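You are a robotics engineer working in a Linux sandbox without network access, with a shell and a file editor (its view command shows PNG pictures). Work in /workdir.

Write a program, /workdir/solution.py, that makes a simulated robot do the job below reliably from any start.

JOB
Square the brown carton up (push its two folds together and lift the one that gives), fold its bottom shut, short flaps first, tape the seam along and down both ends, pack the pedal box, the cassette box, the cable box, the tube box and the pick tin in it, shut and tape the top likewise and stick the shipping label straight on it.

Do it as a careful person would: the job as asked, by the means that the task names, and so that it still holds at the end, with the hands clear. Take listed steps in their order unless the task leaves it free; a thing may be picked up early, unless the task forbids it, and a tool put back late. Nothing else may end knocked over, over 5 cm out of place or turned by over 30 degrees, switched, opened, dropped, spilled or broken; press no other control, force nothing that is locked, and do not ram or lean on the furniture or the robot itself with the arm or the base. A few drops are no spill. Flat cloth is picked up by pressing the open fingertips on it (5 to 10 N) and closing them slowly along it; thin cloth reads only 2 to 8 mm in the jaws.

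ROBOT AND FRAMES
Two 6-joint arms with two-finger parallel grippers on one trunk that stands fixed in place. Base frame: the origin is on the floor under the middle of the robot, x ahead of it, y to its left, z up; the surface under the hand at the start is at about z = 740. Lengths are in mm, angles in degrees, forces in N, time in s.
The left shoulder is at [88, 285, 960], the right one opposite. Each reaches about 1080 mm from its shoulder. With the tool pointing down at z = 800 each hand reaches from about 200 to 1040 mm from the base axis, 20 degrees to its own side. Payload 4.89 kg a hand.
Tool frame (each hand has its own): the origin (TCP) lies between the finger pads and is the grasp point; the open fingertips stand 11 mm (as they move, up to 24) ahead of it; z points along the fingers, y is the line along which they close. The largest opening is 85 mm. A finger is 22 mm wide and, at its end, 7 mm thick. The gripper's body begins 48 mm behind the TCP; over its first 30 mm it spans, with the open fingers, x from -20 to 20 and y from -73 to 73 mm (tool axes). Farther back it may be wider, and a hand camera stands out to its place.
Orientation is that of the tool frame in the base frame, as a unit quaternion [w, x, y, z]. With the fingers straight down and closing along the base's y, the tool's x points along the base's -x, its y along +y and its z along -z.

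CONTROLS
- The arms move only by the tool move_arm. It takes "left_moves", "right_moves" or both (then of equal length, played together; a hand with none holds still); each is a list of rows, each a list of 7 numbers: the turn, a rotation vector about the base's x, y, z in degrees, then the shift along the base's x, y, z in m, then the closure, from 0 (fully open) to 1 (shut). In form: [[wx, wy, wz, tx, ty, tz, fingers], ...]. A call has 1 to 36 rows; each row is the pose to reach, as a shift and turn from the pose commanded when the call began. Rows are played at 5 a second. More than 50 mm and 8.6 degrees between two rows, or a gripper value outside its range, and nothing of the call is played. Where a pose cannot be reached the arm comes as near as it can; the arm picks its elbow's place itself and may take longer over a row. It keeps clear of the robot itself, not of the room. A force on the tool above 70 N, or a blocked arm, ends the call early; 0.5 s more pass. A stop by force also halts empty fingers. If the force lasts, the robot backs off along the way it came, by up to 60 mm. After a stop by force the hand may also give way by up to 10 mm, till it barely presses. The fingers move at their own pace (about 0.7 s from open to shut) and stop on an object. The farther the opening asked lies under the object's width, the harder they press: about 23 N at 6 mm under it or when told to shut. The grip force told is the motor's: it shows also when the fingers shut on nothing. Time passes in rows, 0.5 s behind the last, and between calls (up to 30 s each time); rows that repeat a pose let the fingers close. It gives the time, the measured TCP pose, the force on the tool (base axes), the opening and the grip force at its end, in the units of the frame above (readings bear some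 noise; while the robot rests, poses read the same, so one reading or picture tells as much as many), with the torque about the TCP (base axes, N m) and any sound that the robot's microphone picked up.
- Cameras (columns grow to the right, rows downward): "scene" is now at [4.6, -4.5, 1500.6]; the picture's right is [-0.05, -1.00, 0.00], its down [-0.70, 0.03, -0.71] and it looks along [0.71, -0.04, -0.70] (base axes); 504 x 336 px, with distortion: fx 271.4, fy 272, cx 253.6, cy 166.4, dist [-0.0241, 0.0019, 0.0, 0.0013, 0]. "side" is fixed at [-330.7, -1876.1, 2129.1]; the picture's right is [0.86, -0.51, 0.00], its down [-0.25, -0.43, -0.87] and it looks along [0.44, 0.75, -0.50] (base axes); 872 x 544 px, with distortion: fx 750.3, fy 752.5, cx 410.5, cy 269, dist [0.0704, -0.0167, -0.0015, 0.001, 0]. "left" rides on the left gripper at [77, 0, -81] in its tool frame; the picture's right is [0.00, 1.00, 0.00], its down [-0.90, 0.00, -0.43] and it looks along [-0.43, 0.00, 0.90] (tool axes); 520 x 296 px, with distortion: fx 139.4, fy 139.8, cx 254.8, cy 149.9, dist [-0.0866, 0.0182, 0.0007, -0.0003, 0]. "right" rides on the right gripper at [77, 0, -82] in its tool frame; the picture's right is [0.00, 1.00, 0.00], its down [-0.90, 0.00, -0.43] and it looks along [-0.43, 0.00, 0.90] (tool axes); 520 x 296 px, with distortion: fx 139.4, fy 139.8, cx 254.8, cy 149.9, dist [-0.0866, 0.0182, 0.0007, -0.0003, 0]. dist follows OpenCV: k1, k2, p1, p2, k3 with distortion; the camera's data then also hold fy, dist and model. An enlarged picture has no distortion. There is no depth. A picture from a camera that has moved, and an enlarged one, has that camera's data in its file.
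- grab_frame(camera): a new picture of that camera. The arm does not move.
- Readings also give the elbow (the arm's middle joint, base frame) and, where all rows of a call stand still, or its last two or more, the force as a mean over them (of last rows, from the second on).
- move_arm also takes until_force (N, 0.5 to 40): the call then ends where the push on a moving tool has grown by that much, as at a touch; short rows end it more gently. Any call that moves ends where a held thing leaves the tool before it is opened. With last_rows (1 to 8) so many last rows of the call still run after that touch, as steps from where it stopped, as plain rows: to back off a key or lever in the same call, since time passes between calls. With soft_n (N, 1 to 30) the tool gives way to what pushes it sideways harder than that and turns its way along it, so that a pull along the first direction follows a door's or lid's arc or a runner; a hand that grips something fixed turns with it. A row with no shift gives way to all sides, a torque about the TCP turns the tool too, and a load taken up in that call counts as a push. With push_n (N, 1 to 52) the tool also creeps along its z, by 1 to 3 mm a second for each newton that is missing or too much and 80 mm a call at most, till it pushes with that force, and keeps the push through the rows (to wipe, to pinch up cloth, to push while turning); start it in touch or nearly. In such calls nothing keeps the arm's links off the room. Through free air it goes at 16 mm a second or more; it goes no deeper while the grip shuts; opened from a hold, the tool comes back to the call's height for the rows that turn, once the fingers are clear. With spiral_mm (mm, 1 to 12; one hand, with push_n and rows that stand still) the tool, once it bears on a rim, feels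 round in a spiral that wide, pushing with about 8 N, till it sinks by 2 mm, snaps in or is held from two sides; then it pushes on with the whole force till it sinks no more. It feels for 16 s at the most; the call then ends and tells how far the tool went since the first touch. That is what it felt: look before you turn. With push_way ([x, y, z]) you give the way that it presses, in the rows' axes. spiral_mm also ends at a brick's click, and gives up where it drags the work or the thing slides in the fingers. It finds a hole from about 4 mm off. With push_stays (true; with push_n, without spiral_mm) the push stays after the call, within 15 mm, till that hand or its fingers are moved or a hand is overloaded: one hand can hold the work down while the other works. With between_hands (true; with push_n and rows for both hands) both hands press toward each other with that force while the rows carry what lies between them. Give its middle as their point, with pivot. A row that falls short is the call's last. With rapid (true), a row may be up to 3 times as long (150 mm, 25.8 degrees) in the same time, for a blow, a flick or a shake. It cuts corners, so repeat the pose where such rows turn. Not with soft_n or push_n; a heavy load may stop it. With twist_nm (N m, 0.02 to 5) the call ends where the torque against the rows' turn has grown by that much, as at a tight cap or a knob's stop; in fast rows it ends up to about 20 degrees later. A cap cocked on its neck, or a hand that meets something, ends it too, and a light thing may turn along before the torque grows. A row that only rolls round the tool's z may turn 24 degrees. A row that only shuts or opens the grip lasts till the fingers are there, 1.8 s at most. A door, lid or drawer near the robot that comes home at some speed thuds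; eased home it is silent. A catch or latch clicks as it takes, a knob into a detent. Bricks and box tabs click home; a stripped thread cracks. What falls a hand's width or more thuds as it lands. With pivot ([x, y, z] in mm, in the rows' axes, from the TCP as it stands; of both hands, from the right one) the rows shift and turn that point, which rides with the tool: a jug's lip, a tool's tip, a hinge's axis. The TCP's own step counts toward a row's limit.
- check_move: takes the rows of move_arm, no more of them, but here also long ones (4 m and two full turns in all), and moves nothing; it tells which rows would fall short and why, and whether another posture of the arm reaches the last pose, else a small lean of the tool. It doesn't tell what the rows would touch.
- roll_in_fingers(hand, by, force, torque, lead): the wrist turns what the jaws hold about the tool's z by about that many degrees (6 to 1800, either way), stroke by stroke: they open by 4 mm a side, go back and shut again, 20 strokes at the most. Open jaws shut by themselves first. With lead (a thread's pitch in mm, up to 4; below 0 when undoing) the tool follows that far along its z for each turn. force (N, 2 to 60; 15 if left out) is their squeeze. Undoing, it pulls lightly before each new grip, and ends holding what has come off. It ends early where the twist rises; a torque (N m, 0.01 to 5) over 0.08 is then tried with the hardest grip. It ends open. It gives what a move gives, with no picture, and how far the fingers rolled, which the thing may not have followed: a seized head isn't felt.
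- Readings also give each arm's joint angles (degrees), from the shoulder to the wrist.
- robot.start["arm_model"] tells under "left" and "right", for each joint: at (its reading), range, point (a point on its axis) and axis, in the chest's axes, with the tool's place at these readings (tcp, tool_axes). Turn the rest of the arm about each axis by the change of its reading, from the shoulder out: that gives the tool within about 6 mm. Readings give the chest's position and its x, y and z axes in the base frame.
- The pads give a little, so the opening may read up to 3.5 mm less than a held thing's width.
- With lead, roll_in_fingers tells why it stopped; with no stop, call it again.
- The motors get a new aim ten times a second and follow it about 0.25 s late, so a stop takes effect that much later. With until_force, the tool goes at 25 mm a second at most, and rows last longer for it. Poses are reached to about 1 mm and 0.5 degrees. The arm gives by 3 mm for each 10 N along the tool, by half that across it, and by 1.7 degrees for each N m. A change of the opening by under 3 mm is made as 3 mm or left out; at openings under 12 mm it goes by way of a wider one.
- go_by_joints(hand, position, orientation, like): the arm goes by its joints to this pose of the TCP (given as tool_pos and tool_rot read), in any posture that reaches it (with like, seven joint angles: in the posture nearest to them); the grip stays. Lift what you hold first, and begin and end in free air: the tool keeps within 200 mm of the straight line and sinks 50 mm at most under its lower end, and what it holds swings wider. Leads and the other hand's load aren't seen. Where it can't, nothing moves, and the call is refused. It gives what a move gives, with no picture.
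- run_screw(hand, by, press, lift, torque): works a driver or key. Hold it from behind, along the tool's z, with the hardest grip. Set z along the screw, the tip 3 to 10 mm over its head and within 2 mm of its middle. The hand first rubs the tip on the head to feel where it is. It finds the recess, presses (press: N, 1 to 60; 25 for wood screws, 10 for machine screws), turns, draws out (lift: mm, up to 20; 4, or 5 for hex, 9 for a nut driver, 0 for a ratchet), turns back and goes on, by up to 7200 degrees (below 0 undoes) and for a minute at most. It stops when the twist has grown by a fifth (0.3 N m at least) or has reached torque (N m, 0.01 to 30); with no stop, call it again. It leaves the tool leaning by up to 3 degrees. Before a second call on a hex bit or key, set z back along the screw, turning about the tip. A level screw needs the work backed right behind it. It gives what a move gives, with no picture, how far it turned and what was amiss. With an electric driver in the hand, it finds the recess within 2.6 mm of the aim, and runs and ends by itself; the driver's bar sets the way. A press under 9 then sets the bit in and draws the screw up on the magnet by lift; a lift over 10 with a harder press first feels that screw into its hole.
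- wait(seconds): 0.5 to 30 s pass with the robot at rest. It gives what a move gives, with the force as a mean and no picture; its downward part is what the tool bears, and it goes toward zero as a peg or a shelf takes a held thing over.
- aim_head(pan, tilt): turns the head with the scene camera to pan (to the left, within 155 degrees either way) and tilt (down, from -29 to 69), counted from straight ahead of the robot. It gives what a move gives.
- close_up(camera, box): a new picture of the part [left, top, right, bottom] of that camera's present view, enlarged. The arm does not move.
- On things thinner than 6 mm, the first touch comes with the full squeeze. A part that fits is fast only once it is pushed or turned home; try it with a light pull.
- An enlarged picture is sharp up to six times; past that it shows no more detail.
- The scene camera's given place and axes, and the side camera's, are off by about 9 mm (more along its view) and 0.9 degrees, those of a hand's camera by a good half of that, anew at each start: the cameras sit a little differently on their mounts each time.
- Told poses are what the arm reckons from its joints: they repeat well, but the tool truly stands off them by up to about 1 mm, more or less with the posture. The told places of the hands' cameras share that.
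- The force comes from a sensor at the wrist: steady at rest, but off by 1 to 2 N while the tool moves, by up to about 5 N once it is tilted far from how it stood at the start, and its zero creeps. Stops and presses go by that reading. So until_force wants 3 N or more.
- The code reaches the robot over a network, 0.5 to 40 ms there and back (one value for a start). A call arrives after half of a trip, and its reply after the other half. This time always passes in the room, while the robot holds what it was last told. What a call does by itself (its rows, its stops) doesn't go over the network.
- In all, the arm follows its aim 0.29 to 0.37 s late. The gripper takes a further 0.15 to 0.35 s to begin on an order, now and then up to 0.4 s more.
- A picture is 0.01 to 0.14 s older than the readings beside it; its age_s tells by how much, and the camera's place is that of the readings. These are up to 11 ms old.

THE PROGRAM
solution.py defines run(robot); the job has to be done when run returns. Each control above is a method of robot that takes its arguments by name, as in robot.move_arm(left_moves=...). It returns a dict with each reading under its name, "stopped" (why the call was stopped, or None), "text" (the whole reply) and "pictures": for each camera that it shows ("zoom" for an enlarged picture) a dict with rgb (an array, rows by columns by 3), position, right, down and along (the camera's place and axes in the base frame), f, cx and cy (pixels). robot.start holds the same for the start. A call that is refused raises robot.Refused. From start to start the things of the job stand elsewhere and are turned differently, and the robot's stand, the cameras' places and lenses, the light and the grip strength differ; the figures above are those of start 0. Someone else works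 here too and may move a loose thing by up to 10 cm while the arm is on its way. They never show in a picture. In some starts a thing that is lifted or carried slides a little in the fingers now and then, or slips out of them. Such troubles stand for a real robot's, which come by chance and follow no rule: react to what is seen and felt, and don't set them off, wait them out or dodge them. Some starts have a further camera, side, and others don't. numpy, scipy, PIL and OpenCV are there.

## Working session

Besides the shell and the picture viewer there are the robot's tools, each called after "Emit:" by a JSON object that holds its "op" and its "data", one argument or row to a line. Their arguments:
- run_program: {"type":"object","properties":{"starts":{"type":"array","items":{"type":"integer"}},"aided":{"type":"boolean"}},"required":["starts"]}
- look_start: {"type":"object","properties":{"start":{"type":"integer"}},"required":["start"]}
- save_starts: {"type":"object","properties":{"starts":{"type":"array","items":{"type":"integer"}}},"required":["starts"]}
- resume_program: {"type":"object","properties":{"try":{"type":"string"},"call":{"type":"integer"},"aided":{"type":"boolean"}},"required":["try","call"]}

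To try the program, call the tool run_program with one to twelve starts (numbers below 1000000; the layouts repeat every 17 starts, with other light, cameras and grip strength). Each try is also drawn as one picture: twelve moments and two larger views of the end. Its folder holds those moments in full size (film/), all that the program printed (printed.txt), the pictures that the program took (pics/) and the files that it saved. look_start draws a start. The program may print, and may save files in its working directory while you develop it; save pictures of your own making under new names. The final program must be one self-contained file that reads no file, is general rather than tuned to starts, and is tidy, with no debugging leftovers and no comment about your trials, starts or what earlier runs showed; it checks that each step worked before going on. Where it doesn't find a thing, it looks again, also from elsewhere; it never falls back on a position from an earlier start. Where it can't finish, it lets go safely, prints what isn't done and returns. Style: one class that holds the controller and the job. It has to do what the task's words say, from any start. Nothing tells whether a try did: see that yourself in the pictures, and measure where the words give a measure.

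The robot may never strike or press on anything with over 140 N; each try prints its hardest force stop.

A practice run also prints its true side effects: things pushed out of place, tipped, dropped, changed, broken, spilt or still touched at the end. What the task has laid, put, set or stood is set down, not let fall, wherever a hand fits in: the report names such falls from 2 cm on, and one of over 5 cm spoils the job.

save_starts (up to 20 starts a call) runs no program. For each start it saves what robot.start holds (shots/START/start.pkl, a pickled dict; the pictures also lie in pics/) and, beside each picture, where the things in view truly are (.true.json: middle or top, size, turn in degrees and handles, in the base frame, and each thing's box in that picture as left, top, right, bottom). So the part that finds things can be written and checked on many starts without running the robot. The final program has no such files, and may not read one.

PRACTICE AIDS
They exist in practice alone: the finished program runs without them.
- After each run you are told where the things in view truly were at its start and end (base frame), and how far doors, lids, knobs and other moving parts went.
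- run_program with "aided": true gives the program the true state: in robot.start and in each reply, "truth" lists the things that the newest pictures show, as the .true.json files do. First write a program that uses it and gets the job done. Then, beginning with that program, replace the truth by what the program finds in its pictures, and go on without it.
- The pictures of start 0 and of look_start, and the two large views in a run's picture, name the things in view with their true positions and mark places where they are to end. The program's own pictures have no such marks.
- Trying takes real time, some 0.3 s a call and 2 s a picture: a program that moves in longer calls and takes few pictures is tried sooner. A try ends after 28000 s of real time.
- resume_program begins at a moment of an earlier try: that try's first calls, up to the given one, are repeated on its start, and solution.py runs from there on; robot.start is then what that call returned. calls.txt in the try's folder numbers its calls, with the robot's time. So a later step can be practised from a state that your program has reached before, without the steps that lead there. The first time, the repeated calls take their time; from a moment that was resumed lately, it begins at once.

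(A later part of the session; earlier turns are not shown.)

Emit:
{"op": "run_program", "data": {
  "starts": [51,55,56,60,57,58],
  "aided": true
}}

```text
start 51: the program ran to its end; ended at 820 s after 510 calls; force stops 0; side effects: none; picture: runs/092_start51/film.png
truly, at the start (base frame, mm): pedal box middle [830.0, 388.0, 764.0], turned -84.0 degrees; brown carton inside top [718.0, 59.0, 818.0], turned -93.0 degrees; cassette box middle [740.0, 383.0, 780.0], turned -89.0 degrees; cable box middle [645.0, 387.0, 759.0], turned -83.0 degrees; tube box middle [807.0, 275.0, 762.0], turned 1.0 degrees; pick tin middle [667.0, 273.0, 755.0], turned 7.0 degrees; shipping label middle [735.0, -451.0, 815.0], turned -74.0 degrees; white order tray middle [738.0, 343.0, 746.0], turned -87.0 degrees; brown carton back bottom flap middle [667.0, -89.0, 751.0], turned to 0.0 degrees (shut 90.0, open 0.0); brown carton right bottom flap middle [670.0, -124.0, 744.0], turned to -0.0 degrees (shut 90.0, open 0.0); brown carton left bottom flap middle [680.0, 96.0, 748.0], turned to 0.0 degrees (shut 90.0, open 0.0); brown carton back wall middle [756.0, -93.0, 751.0], turned to 178.0 degrees (shut 90.0, open 0.0); red tape gun middle [756.0, -267.0, 769.0], turned -5.0 degrees; brown carton front bottom flap middle [674.0, 61.0, 742.0], turned to 0.0 degrees (shut 90.0, open 0.0); brown carton left wall middle [765.0, 92.0, 748.0], turned to 2.0 degrees (shut 90.0, open 0.0); brown carton back top flap middle [845.0, -97.0, 751.0], turned to 0.0 degrees (shut 90.0, open 0.0)
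truly, at the end (base frame, mm): brown carton middle [755.0, 46.0, 792.0], turned -39.0 degrees; pedal box middle [664.0, 27.0, 767.0], turned 53.0 degrees; brown carton inside top [707.0, -14.0, 748.0], turned -39.0 degrees; cassette box middle [775.0, -61.0, 783.0], turned 52.0 degrees; cable box middle [734.0, -21.0, 761.0], turned 52.0 degrees; tube box middle [664.0, 31.0, 805.0], turned 51.0 degrees; pick tin middle [733.0, -24.0, 787.0], turned 51.0 degrees; shipping label middle [678.0, -39.0, 845.0], turned 52.0 degrees; label feeder middle [734.0, -451.0, 777.0], turned -73.0 degrees; white order tray middle [738.0, 343.0, 746.0], turned -87.0 degrees
truly, parts that move: brown carton back bottom flap turns from 90 (shut) to 0 (open) degrees: 0 at the start, 0 to 90.3 on the way, 90 at the end; brown carton right bottom flap turns from 90 (shut) to 0 (open) degrees: -0 at the start, -0 to 97.4 on the way, 89.7 at the end; brown carton left bottom flap turns from 90 (shut) to 0 (open) degrees: 0 at the start, 0 to 99.2 on the way, 89.7 at the end; brown carton back wall turns from 90 (shut) to 0 (open) degrees: 178 at the start, 87.5 to 178 on the way, 91.4 at the end; brown carton front bottom flap turns from 90 (shut) to 0 (open) degrees: 0 at the start, -0.9 to 90.3 on the way, 90 at the end; brown carton left wall turns from 90 (shut) to 0 (open) degrees: 2 at the start, 2 to 92.5 on the way, 88.6 at the end; brown carton back top flap turns from 90 (shut) to 0 (open) degrees: 0 at the start, -38.1 to 90.3 on the way, 90.2 at the end; brown carton left top flap turns from 90 (shut) to 0 (open) degrees: 0 at the start, 0 to 97.9 on the way, 89.9 at the end
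[91] STOP stopped in row 3 (right hand): the held thing left the tool; the commanded pose is now the measured one
[235] STOP stopped in row 13 (left hand): the held thing left the tool; the commanded pose is now the measured one
[235] t=371 heard: thud
[235] t=371 SLIP (pedal box) ([741.9  89.9 239. ]) since 5.1
Trying again: the pedal box slipped out of the fingers.
[510] t=820 ALL DONE

start 55: the program ran to its end; ended at 1001 s after 717 calls; force stops 0; side effects: none; picture: runs/092_start55/film.png
truly, at the start (base frame, mm): brown carton middle [621.0, -77.0, 742.0], turned -19.0 degrees; pedal box middle [507.0, 300.0, 764.0], turned 84.0 degrees; brown carton inside top [606.0, -119.0, 818.0], turned -19.0 degrees; cassette box middle [596.0, 286.0, 780.0], turned 79.0 degrees; cable box middle [688.0, 262.0, 759.0], turned 85.0 degrees; tube box middle [554.0, 406.0, 762.0], turned 169.0 degrees; pick tin middle [691.0, 378.0, 755.0], turned 175.0 degrees; shipping label middle [645.0, -586.0, 815.0], turned -71.0 degrees; red tape gun middle [652.0, -394.0, 769.0], turned -1.0 degrees; brown carton back bottom flap middle [733.0, -211.0, 751.0], turned to 0.0 degrees (shut 90.0, open 0.0); brown carton front bottom flap middle [591.0, -161.0, 742.0], turned to 0.0 degrees (shut 90.0, open 0.0); white order tray middle [607.0, 325.0, 746.0], turned 81.0 degrees; brown carton left bottom flap middle [559.0, -146.0, 748.0], turned to 0.0 degrees (shut 90.0, open 0.0); brown carton back wall middle [762.0, -127.0, 751.0], turned to 178.0 degrees (shut 90.0, open 0.0); brown carton left top flap middle [615.0, 15.0, 748.0], turned to 0.0 degrees (shut 90.0, open 0.0); brown carton left wall middle [587.0, -66.0, 748.0], turned to 2.0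 degrees (shut 90.0, open 0.0)
truly, at the end (base frame, mm): brown carton middle [751.0, 47.0, 792.0], turned -39.0 degrees; pedal box middle [665.0, 27.0, 767.0], turned 51.0 degrees; brown carton inside top [703.0, -13.0, 748.0], turned -39.0 degrees; cassette box middle [773.0, -58.0, 783.0], turned 52.0 degrees; cable box middle [660.0, 31.0, 802.0], turned 52.0 degrees; tube box middle [731.0, -23.0, 764.0], turned -129.0 degrees; pick tin middle [691.0, 378.0, 755.0], turned 175.0 degrees; shipping label middle [645.0, -586.0, 815.0], turned -71.0 degrees; brown carton back top flap middle [643.0, -90.0, 875.0], turned to -33.6 degrees (shut 90.0, open 0.0); brown carton right top flap middle [791.0, -83.0, 877.0], turned to -0.0 degrees (shut 90.0, open 0.0); brown carton back wall middle [656.0, -73.0, 792.0], turned to 90.8 degrees (shut 90.0, open 0.0); brown carton right wall middle [791.0, -84.0, 792.0], turned to 89.2 degrees (shut 90.0, open 0.0); brown carton front top flap middle [751.0, 47.0, 881.0], turned to 0.0 degrees (shut 90.0, open 0.0); brown carton left top flap middle [617.0, 57.0, 877.0], turned to 0.2 degrees (shut 90.0, open 0.0); brown carton back bottom flap middle [680.0, -44.0, 742.0], turned to 90.0 degrees (shut 90.0, open 0.0); brown carton right bottom flap middle [761.0, -60.0, 745.0], turned to 89.7 degrees (shut 90.0, open 0.0)
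truly, parts that move: brown carton back bottom flap turns from 90 (shut) to 0 (open) degrees: 0 at the start, 0 to 90.3 on the way, 90 at the end; brown carton front bottom flap turns from 90 (shut) to 0 (open) degrees: 0 at the start, -1.2 to 90.3 on the way, 90 at the end; brown carton left bottom flap turns from 90 (shut) to 0 (open) degrees: 0 at the start, 0 to 98.8 on the way, 89.7 at the end; brown carton back wall turns from 90 (shut) to 0 (open) degrees: 178 at the start, 88.4 to 178 on the way, 90.8 at the end; brown carton left top flap turns from 90 (shut) to 0 (open) degrees: 0 at the start, 0 to 0.4 on the way, 0.2 at the end; brown carton left wall turns from 90 (shut) to 0 (open) degrees: 2 at the start, 2 to 91.6 on the way, 89.2 at the end; brown carton front top flap turns from 90 (shut) to 0 (open) degrees: 0 at the start, 0 to 3.7 on the way, 0 at the end; brown carton back top flap turns from 90 (shut) to 0 (open) degrees: 0 at the start, -38.1 to 1.5 on the way, -33.6 at the end
[253] t=421 MISS pedal box
Trying again: the tube box does not lie well in the carton.
Trying again: the tube box is nowhere to be seen.
Trying again: the tube box is nowhere to be seen.
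Trying again: the tube box is nowhere to be seen.
[717] t=1001 FAILED 5 
  File "/workdir/packer.py", line 1075, in attempt
    return step(*arguments)
  File "/workdir/packer.py", line 1874, in pack_item
    grasp = next(ways_to_take)(item)
  File "/workdir/packer.py", line 1837, in retrieve
    carton, box = self.places[CARTON], self.locate(item)
                                       ~~~~~~~~~~~^^^^^^
  File "/workdir/packer.py", line 1833, in locate
    raise RuntimeError(f"the {item.name} is nowhere to be seen")
RuntimeError: the tube box is nowhere to be seen

start 56: the program ran to its end; ended at 909 s after 562 calls; force stops 0; side effects: none; picture: runs/092_start56/film.png
truly, at the start (base frame, mm): brown carton middle [626.0, 8.0, 742.0], turned -80.0 degrees; pedal box middle [720.0, 401.0, 764.0], turned -78.0 degrees; brown carton inside top [582.0, 0.0, 818.0], turned -80.0 degrees; cassette box middle [631.0, 388.0, 780.0], turned -83.0 degrees; cable box middle [535.0, 383.0, 759.0], turned -77.0 degrees; tube box middle [707.0, 286.0, 762.0], turned 7.0 degrees; pick tin middle [568.0, 272.0, 755.0], turned 13.0 degrees; shipping label middle [686.0, -529.0, 815.0], turned -109.0 degrees; white order tray middle [632.0, 347.0, 746.0], turned -81.0 degrees; brown carton back bottom flap middle [566.0, -155.0, 751.0], turned to 0.0 degrees (shut 90.0, open 0.0); brown carton back wall middle [654.0, -139.0, 751.0], turned to 178.0 degrees (shut 90.0, open 0.0); brown carton right bottom flap middle [576.0, -189.0, 744.0], turned to -0.0 degrees (shut 90.0, open 0.0); red tape gun middle [649.0, -335.0, 769.0], turned -14.0 degrees; brown carton back top flap middle [741.0, -123.0, 751.0], turned to 0.0 degrees (shut 90.0, open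 0.0); brown carton front bottom flap middle [539.0, -8.0, 742.0], turned to 0.0 degrees (shut 90.0, open 0.0); brown carton left bottom flap middle [536.0, 27.0, 748.0], turned to 0.0 degrees (shut 90.0, open 0.0)
truly, at the end (base frame, mm): brown carton middle [758.0, 48.0, 792.0], turned -41.0 degrees; pedal box middle [665.0, 33.0, 767.0], turned -130.0 degrees; brown carton inside top [708.0, -11.0, 748.0], turned -41.0 degrees; cassette box middle [775.0, -59.0, 783.0], turned 52.0 degrees; cable box middle [667.0, 32.0, 802.0], turned -132.0 degrees; tube box middle [734.0, -25.0, 764.0], turned 51.0 degrees; pick tin middle [730.0, -20.0, 792.0], turned 51.0 degrees; shipping label middle [678.0, -34.0, 845.0], turned 51.0 degrees; label feeder middle [685.0, -529.0, 777.0], turned -108.0 degrees; red tape gun middle [652.0, -333.0, 769.0], turned -17.0 degrees; white order tray middle [632.0, 347.0, 746.0], turned -81.0 degrees
truly, parts that move: brown carton back bottom flap turns from 90 (shut) to 0 (open) degrees: 0 at the start, 0 to 90.3 on the way, 90 at the end; brown carton back wall turns from 90 (shut) to 0 (open) degrees: 178 at the start, 87.5 to 178 on the way, 91.2 at the end; brown carton right bottom flap turns from 90 (shut) to 0 (open) degrees: -0 at the start, -0 to 97.3 on the way, 89.7 at the end; brown carton back top flap turns from 90 (shut) to 0 (open) degrees: 0 at the start, -38.2 to 90.3 on the way, 90.2 at the end; brown carton front bottom flap turns from 90 (shut) to 0 (open) degrees: 0 at the start, -1.2 to 90.3 on the way, 90 at the end; brown carton left bottom flap turns from 90 (shut) to 0 (open) degrees: 0 at the start, 0 to 98.3 on the way, 89.7 at the end; brown carton left wall turns from 90 (shut) to 0 (open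) degrees: 2 at the start, 2 to 92.5 on the way, 88.8 at the end; brown carton left top flap turns from 90 (shut) to 0 (open) degrees: 0 at the start, 0 to 98.9 on the way, 89.8 at the end
[64] t=43 MISS flat carton (638,-65,11.9) 0.38
[89] STOP stopped in row 3 (right hand): the held thing left the tool; the commanded pose is now the measured one
[238] STOP stopped in row 6 (left hand): the held thing left the tool; the commanded pose is now the measured one
[238] t=389 SLIP (pedal box) ([718.  399.9 239.1]) since 1.70
Trying again: the pedal box slipped out of the fingers.
Trying again: the fingers do not get round the cable box.
[562] t=909 ALL DONE

start 60: the program ran to its end; ended at 778 s after 462 calls; force stops 0; side effects: none; picture: runs/092_start60/film.png
truly, at the start (base frame, mm): brown carton middle [781.0, 174.0, 742.0], turned -97.0 degrees; pedal box middle [681.0, 445.0, 764.0], turned 91.0 degrees; brown carton inside top [737.0, 179.0, 818.0], turned -97.0 degrees; cassette box middle [771.0, 442.0, 780.0], turned 86.0 degrees; cable box middle [865.0, 428.0, 759.0], turned 92.0 degrees; tube box middle [715.0, 556.0, 762.0], turned 176.0 degrees; pick tin middle [855.0, 543.0, 755.0], turned -178.0 degrees; shipping label middle [838.0, -374.0, 815.0], turned -67.0 degrees; brown carton back bottom flap middle [674.0, 36.0, 751.0], turned to 0.0 degrees (shut 90.0, open 0.0); brown carton back wall middle [762.0, 25.0, 751.0], turned to 178.0 degrees (shut 90.0, open 0.0); white order tray middle [777.0, 481.0, 746.0], turned 88.0 degrees; red tape gun middle [786.0, -184.0, 769.0], turned -6.0 degrees; brown carton front bottom flap middle [693.0, 185.0, 742.0], turned to 0.0 degrees (shut 90.0, open 0.0); brown carton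 back top flap middle [851.0, 14.0, 751.0], turned to 0.0 degrees (shut 90.0, open 0.0)
truly, at the end (base frame, mm): brown carton middle [772.0, 71.0, 792.0], turned -42.0 degrees; pedal box middle [682.0, 61.0, 767.0], turned -131.0 degrees; brown carton inside top [720.0, 14.0, 748.0], turned -42.0 degrees; cassette box middle [789.0, -34.0, 783.0], turned 49.0 degrees; cable box middle [748.0, 10.0, 761.0], turned -131.0 degrees; tube box middle [746.0, 6.0, 794.0], turned -131.0 degrees; pick tin middle [686.0, 65.0, 798.0], turned -132.0 degrees; shipping label middle [692.0, -7.0, 845.0], turned 48.0 degrees; white order tray middle [777.0, 481.0, 746.0], turned 88.0 degrees; label feeder middle [837.0, -374.0, 777.0], turned -66.0 degrees
truly, parts that move: brown carton back bottom flap turns from 90 (shut) to 0 (open) degrees: 0 at the start, 0 to 90.3 on the way, 90 at the end; brown carton back wall turns from 90 (shut) to 0 (open) degrees: 178 at the start, 85 to 178 on the way, 92.4 at the end; brown carton front bottom flap turns from 90 (shut) to 0 (open) degrees: 0 at the start, 0 to 90.3 on the way, 90 at the end; brown carton back top flap turns from 90 (shut) to 0 (open) degrees: 0 at the start, -38.5 to 90.3 on the way, 90.2 at the end; brown carton left bottom flap turns from 90 (shut) to 0 (open) degrees: 0 at the start, 0 to 99.6 on the way, 89.7 at the end; brown carton left wall turns from 90 (shut) to 0 (open) degrees: 2 at the start, 2 to 95 on the way, 87.6 at the end; brown carton left top flap turns from 90 (shut) to 0 (open) degrees: 0 at the start, 0 to 98.4 on the way, 89.9 at the end; brown carton front top flap turns from 90 (shut) to 0 (open) degrees: 0 at the start, -0.3 to 90.3 on the way, 90.2 at the end
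[462] t=778 ALL DONE

start 57: the program ran to its end; ended at 392 s after 256 calls; force stops 0; side effects: wj carton back bottom is still touched; wj carton front bottom is still touched; picture: runs/092_start57/film.png
truly, at the start (base frame, mm): brown carton middle [644.0, 69.0, 742.0], turned -71.0 degrees; pedal box middle [823.0, 439.0, 764.0], turned -84.0 degrees; brown carton inside top [602.0, 55.0, 818.0], turned -71.0 degrees; cassette box middle [733.0, 435.0, 780.0], turned -89.0 degrees; cable box middle [637.0, 440.0, 759.0], turned -83.0 degrees; tube box middle [798.0, 326.0, 762.0], turned 1.0 degrees; pick tin middle [658.0, 326.0, 755.0], turned 7.0 degrees; shipping label middle [697.0, -521.0, 815.0], turned -63.0 degrees; brown carton back bottom flap middle [608.0, -102.0, 751.0], turned to 0.0 degrees (shut 90.0, open 0.0); brown carton back wall middle [692.0, -73.0, 751.0], turned to 178.0 degrees (shut 90.0, open 0.0); brown carton front bottom flap middle [560.0, 40.0, 742.0], turned to 0.0 degrees (shut 90.0, open 0.0); brown carton left bottom flap middle [552.0, 75.0, 748.0], turned to 0.0 degrees (shut 90.0, open 0.0); brown carton left wall middle [633.0, 102.0, 748.0], turned to 2.0 degrees (shut 90.0, open 0.0); brown carton back top flap middle [776.0, -45.0, 751.0], turned to 0.0 degrees (shut 90.0, open 0.0); red tape gun middle [682.0, -308.0, 769.0], turned 7.0 degrees; brown carton front top flap middle [728.0, 97.0, 742.0], turned to 0.0 degrees (shut 90.0, open 0.0)
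truly, at the end (base frame, mm): brown carton middle [656.0, -78.0, 866.0], turned -37.0 degrees; pedal box middle [823.0, 439.0, 764.0], turned -84.0 degrees; cassette box middle [733.0, 435.0, 780.0], turned -89.0 degrees; cable box middle [637.0, 440.0, 759.0], turned -83.0 degrees; tube box middle [798.0, 326.0, 762.0], turned 1.0 degrees; pick tin middle [658.0, 326.0, 755.0], turned 7.0 degrees; shipping label middle [697.0, -521.0, 815.0], turned -63.0 degrees; brown carton left bottom flap middle [646.0, 25.0, 913.0], turned to 90.0 degrees (shut 90.0, open 0.0); brown carton back bottom flap middle [731.0, 10.0, 917.0], turned to 90.3 degrees (shut 90.0, open 0.0); brown carton front bottom flap middle [679.0, -47.0, 917.0], turned to 90.3 degrees (shut 90.0, open 0.0); brown carton left wall middle [616.0, 49.0, 866.0], turned to 87.4 degrees (shut 90.0, open 0.0); brown carton back wall middle [754.0, 41.0, 866.0], turned to 92.6 degrees (shut 90.0, open 0.0); brown carton left top flap middle [616.0, 49.0, 781.0], turned to 0.0 degrees (shut 90.0, open 0.0); brown carton back top flap middle [754.0, 40.0, 778.0], turned to 0.8 degrees (shut 90.0, open 0.0); brown carton front top flap middle [657.0, -77.0, 778.0], turned to 1.2 degrees (shut 90.0, open 0.0); red tape gun middle [682.0, -308.0, 769.0], turned 7.0 degrees
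truly, parts that move: brown carton back bottom flap turns from 90 (shut) to 0 (open) degrees: 0 at the start, 0 to 90.3 on the way, 90.3 at the end; brown carton back wall turns from 90 (shut) to 0 (open) degrees: 178 at the start, 88.1 to 178 on the way, 92.6 at the end; brown carton front bottom flap turns from 90 (shut) to 0 (open) degrees: 0 at the start, -1.3 to 90.3 on the way, 90.3 at the end; brown carton left bottom flap turns from 90 (shut) to 0 (open) degrees: 0 at the start, 0 to 98.8 on the way, 90 at the end; brown carton left wall turns from 90 (shut) to 0 (open) degrees: 2 at the start, 2 to 91.9 on the way, 87.4 at the end; brown carton back top flap turns from 90 (shut) to 0 (open) degrees: 0 at the start, 0 to 0.8 on the way, 0.8 at the end; brown carton front top flap turns from 90 (shut) to 0 (open) degrees: 0 at the start, 0 to 4.8 on the way, 1.2 at the end; brown carton left top flap turns from 90 (shut) to 0 (open) degrees: 0 at the start, 0 to 0 on the way, 0 at the end
[64] t=42 MISS flat carton (609,-35,0.1) 0.13
[88] STOP stopped in row 3 (right hand): the held thing left the tool; the commanded pose is now the measured one
[124] t=165 MISS tape gun
[127] t=170 MISS tape gun
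Trying again: the tape gun's handle is not in the fingers.
Trying again: the tape gun's handle is not in the fingers.
[173] t=258 MISS tape gun (410,40,-117.3) 0.35
[177] t=263 MISS tape gun
Trying again: the tape gun does not stay in its place.
Trying again: the tape gun does not stay in its place.
Trying again: the tape gun does not stay in its place.
[256] t=392 FAILED 3 ce))
    ~~~~~~~~~~~~~~~~^^^^^^^^^^^^^^^^
  File "/workdir/tmp/gundev.py", line 27, in grip_handle
    (GUN in s.fallen) and s.log('grip slant',np.degrees(np.arccos(-grip.R[2,2]))); super().grip_handle(grip)
                                                                                   ~~~~~~~~~~~~~~~~~~~^^^^^^
  File "/workdir/packer.py", line 1549, in grip_handle
    raise RuntimeError("the tape gun's handle is not in the fingers")
RuntimeError: the tape gun's handle is not in the fingers

start 58: the program ran to its end; ended at 1003 s after 732 calls; force stops 1, the hardest at 94 N; side effects: none; picture: runs/092_start58/film.png
truly, at the start (base frame, mm): pedal box middle [796.0, 305.0, 764.0], turned -90.0 degrees; brown carton inside top [644.0, 12.0, 818.0], turned -89.0 degrees; cassette box middle [706.0, 309.0, 780.0], turned -95.0 degrees; cable box middle [612.0, 323.0, 759.0], turned -89.0 degrees; tube box middle [761.0, 194.0, 762.0], turned -5.0 degrees; pick tin middle [621.0, 208.0, 755.0], turned 1.0 degrees; shipping label middle [786.0, -491.0, 815.0], turned -91.0 degrees; red tape gun middle [668.0, -316.0, 769.0], turned -2.0 degrees; brown carton back bottom flap middle [602.0, -139.0, 751.0], turned to 0.0 degrees (shut 90.0, open 0.0); brown carton back wall middle [691.0, -137.0, 751.0], turned to 178.0 degrees (shut 90.0, open 0.0); white order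 tray middle [699.0, 269.0, 746.0], turned -93.0 degrees; brown carton back top flap middle [780.0, -135.0, 751.0], turned to 0.0 degrees (shut 90.0, open 0.0); label feeder middle [789.0, -491.0, 777.0], turned -91.0 degrees; brown carton front bottom flap middle [599.0, 11.0, 742.0], turned to 0.0 degrees (shut 90.0, open 0.0); brown carton left bottom flap middle [603.0, 46.0, 748.0], turned to 0.0 degrees (shut 90.0, open 0.0); brown carton left wall middle [687.0, 48.0, 748.0], turned to 2.0 degrees (shut 90.0, open 0.0)
truly, at the end (base frame, mm): brown carton middle [755.0, 41.0, 792.0], turned -39.0 degrees; pedal box middle [668.0, 22.0, 767.0], turned 51.0 degrees; brown carton inside top [706.0, -18.0, 748.0], turned -39.0 degrees; cassette box middle [772.0, -66.0, 783.0], turned -128.0 degrees; cable box middle [663.0, 24.0, 802.0], turned 51.0 degrees; tube box middle [733.0, -29.0, 764.0], turned 52.0 degrees; pick tin middle [647.0, 217.0, 755.0], turned 3.0 degrees; shipping label middle [786.0, -491.0, 815.0], turned -91.0 degrees; brown carton back top flap middle [646.0, -96.0, 875.0], turned to -33.6 degrees (shut 90.0, open 0.0); brown carton right top flap middle [793.0, -90.0, 877.0], turned to 0.3 degrees (shut 90.0, open 0.0); brown carton back wall middle [659.0, -79.0, 792.0], turned to 91.1 degrees (shut 90.0, open 0.0); brown carton right wall middle [793.0, -90.0, 792.0], turned to 88.9 degrees (shut 90.0, open 0.0); brown carton front top flap middle [755.0, 41.0, 881.0], turned to -0.0 degrees (shut 90.0, open 0.0); brown carton left top flap middle [620.0, 52.0, 877.0], turned to 0.1 degrees (shut 90.0, open 0.0); brown carton back bottom flap middle [684.0, -50.0, 742.0], turned to 90.0 degrees (shut 90.0, open 0.0); brown carton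 right bottom flap middle [764.0, -66.0, 745.0], turned to 89.7 degrees (shut 90.0, open 0.0)
truly, parts that move: brown carton back bottom flap turns from 90 (shut) to 0 (open) degrees: 0 at the start, 0 to 90.3 on the way, 90 at the end; brown carton back wall turns from 90 (shut) to 0 (open) degrees: 178 at the start, 88 to 178 on the way, 91.1 at the end; brown carton back top flap turns from 90 (shut) to 0 (open) degrees: 0 at the start, -38.2 to 1.6 on the way, -33.6 at the end; brown carton front bottom flap turns from 90 (shut) to 0 (open) degrees: 0 at the start, 0 to 90.3 on the way, 90 at the end; brown carton left bottom flap turns from 90 (shut) to 0 (open) degrees: 0 at the start, 0 to 98.4 on the way, 89.7 at the end; brown carton left wall turns from 90 (shut) to 0 (open) degrees: 2 at the start, 2 to 92 on the way, 88.9 at the end; brown carton left top flap turns from 90 (shut) to 0 (open) degrees: 0 at the start, 0 to 0.1 on the way, 0.1 at the end; brown carton front top flap turns from 90 (shut) to 0 (open) degrees: 0 at the start, 0 to 3.8 on the way, -0 at the end
[80] STOP stopped in row 21 (right hand): the force on the tool passed its limit at 94 N (the readings are from after the stop); the commanded pose is now the m
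Trying again: stopped in row 21 (right hand): the force on the tool passed its limit at 94 N (the readings are from after the stop); the commanded pose is now the measured one.
[95] t=85 MISS flat carton (681,23,171.1) 0.05
Trying again: the tube box does not lie well in the carton.
Trying again: the tube box is nowhere to be seen.
Trying again: the tube box is nowhere to be seen.
Trying again: the tube box is nowhere to be seen.
[732] t=1003 FAILED 5 
  File "/workdir/packer.py", line 1075, in attempt
    return step(*arguments)
  File "/workdir/packer.py", line 1874, in pack_item
    grasp = next(ways_to_take)(item)
  File "/workdir/packer.py", line 1837, in retrieve
    carton, box = self.places[CARTON], self.locate(item)
                                       ~~~~~~~~~~~^^^^^^
  File "/workdir/packer.py", line 1833, in locate
    raise RuntimeError(f"the {item.name} is nowhere to be seen")
RuntimeError: the tube box is nowhere to be seen
```

```bash
cd /workdir && ls && wc -l src/*.py && ls runs | tail -12
```

```text
__pycache__
dev.py
grip.pkl
kin.py
lib.py
packer.py
pics
runs
shots
solution.py
src
stages.py
start0
tmp
tools
  890 src/1_head.py
  331 src/2_robot.py
  742 src/3_job.py
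 1963 total
086_start45
087_start46
088_start45
089_start46
090_start45
091_start46
092_start51
092_start55
092_start56
092_start57
092_start58
092_start60
```

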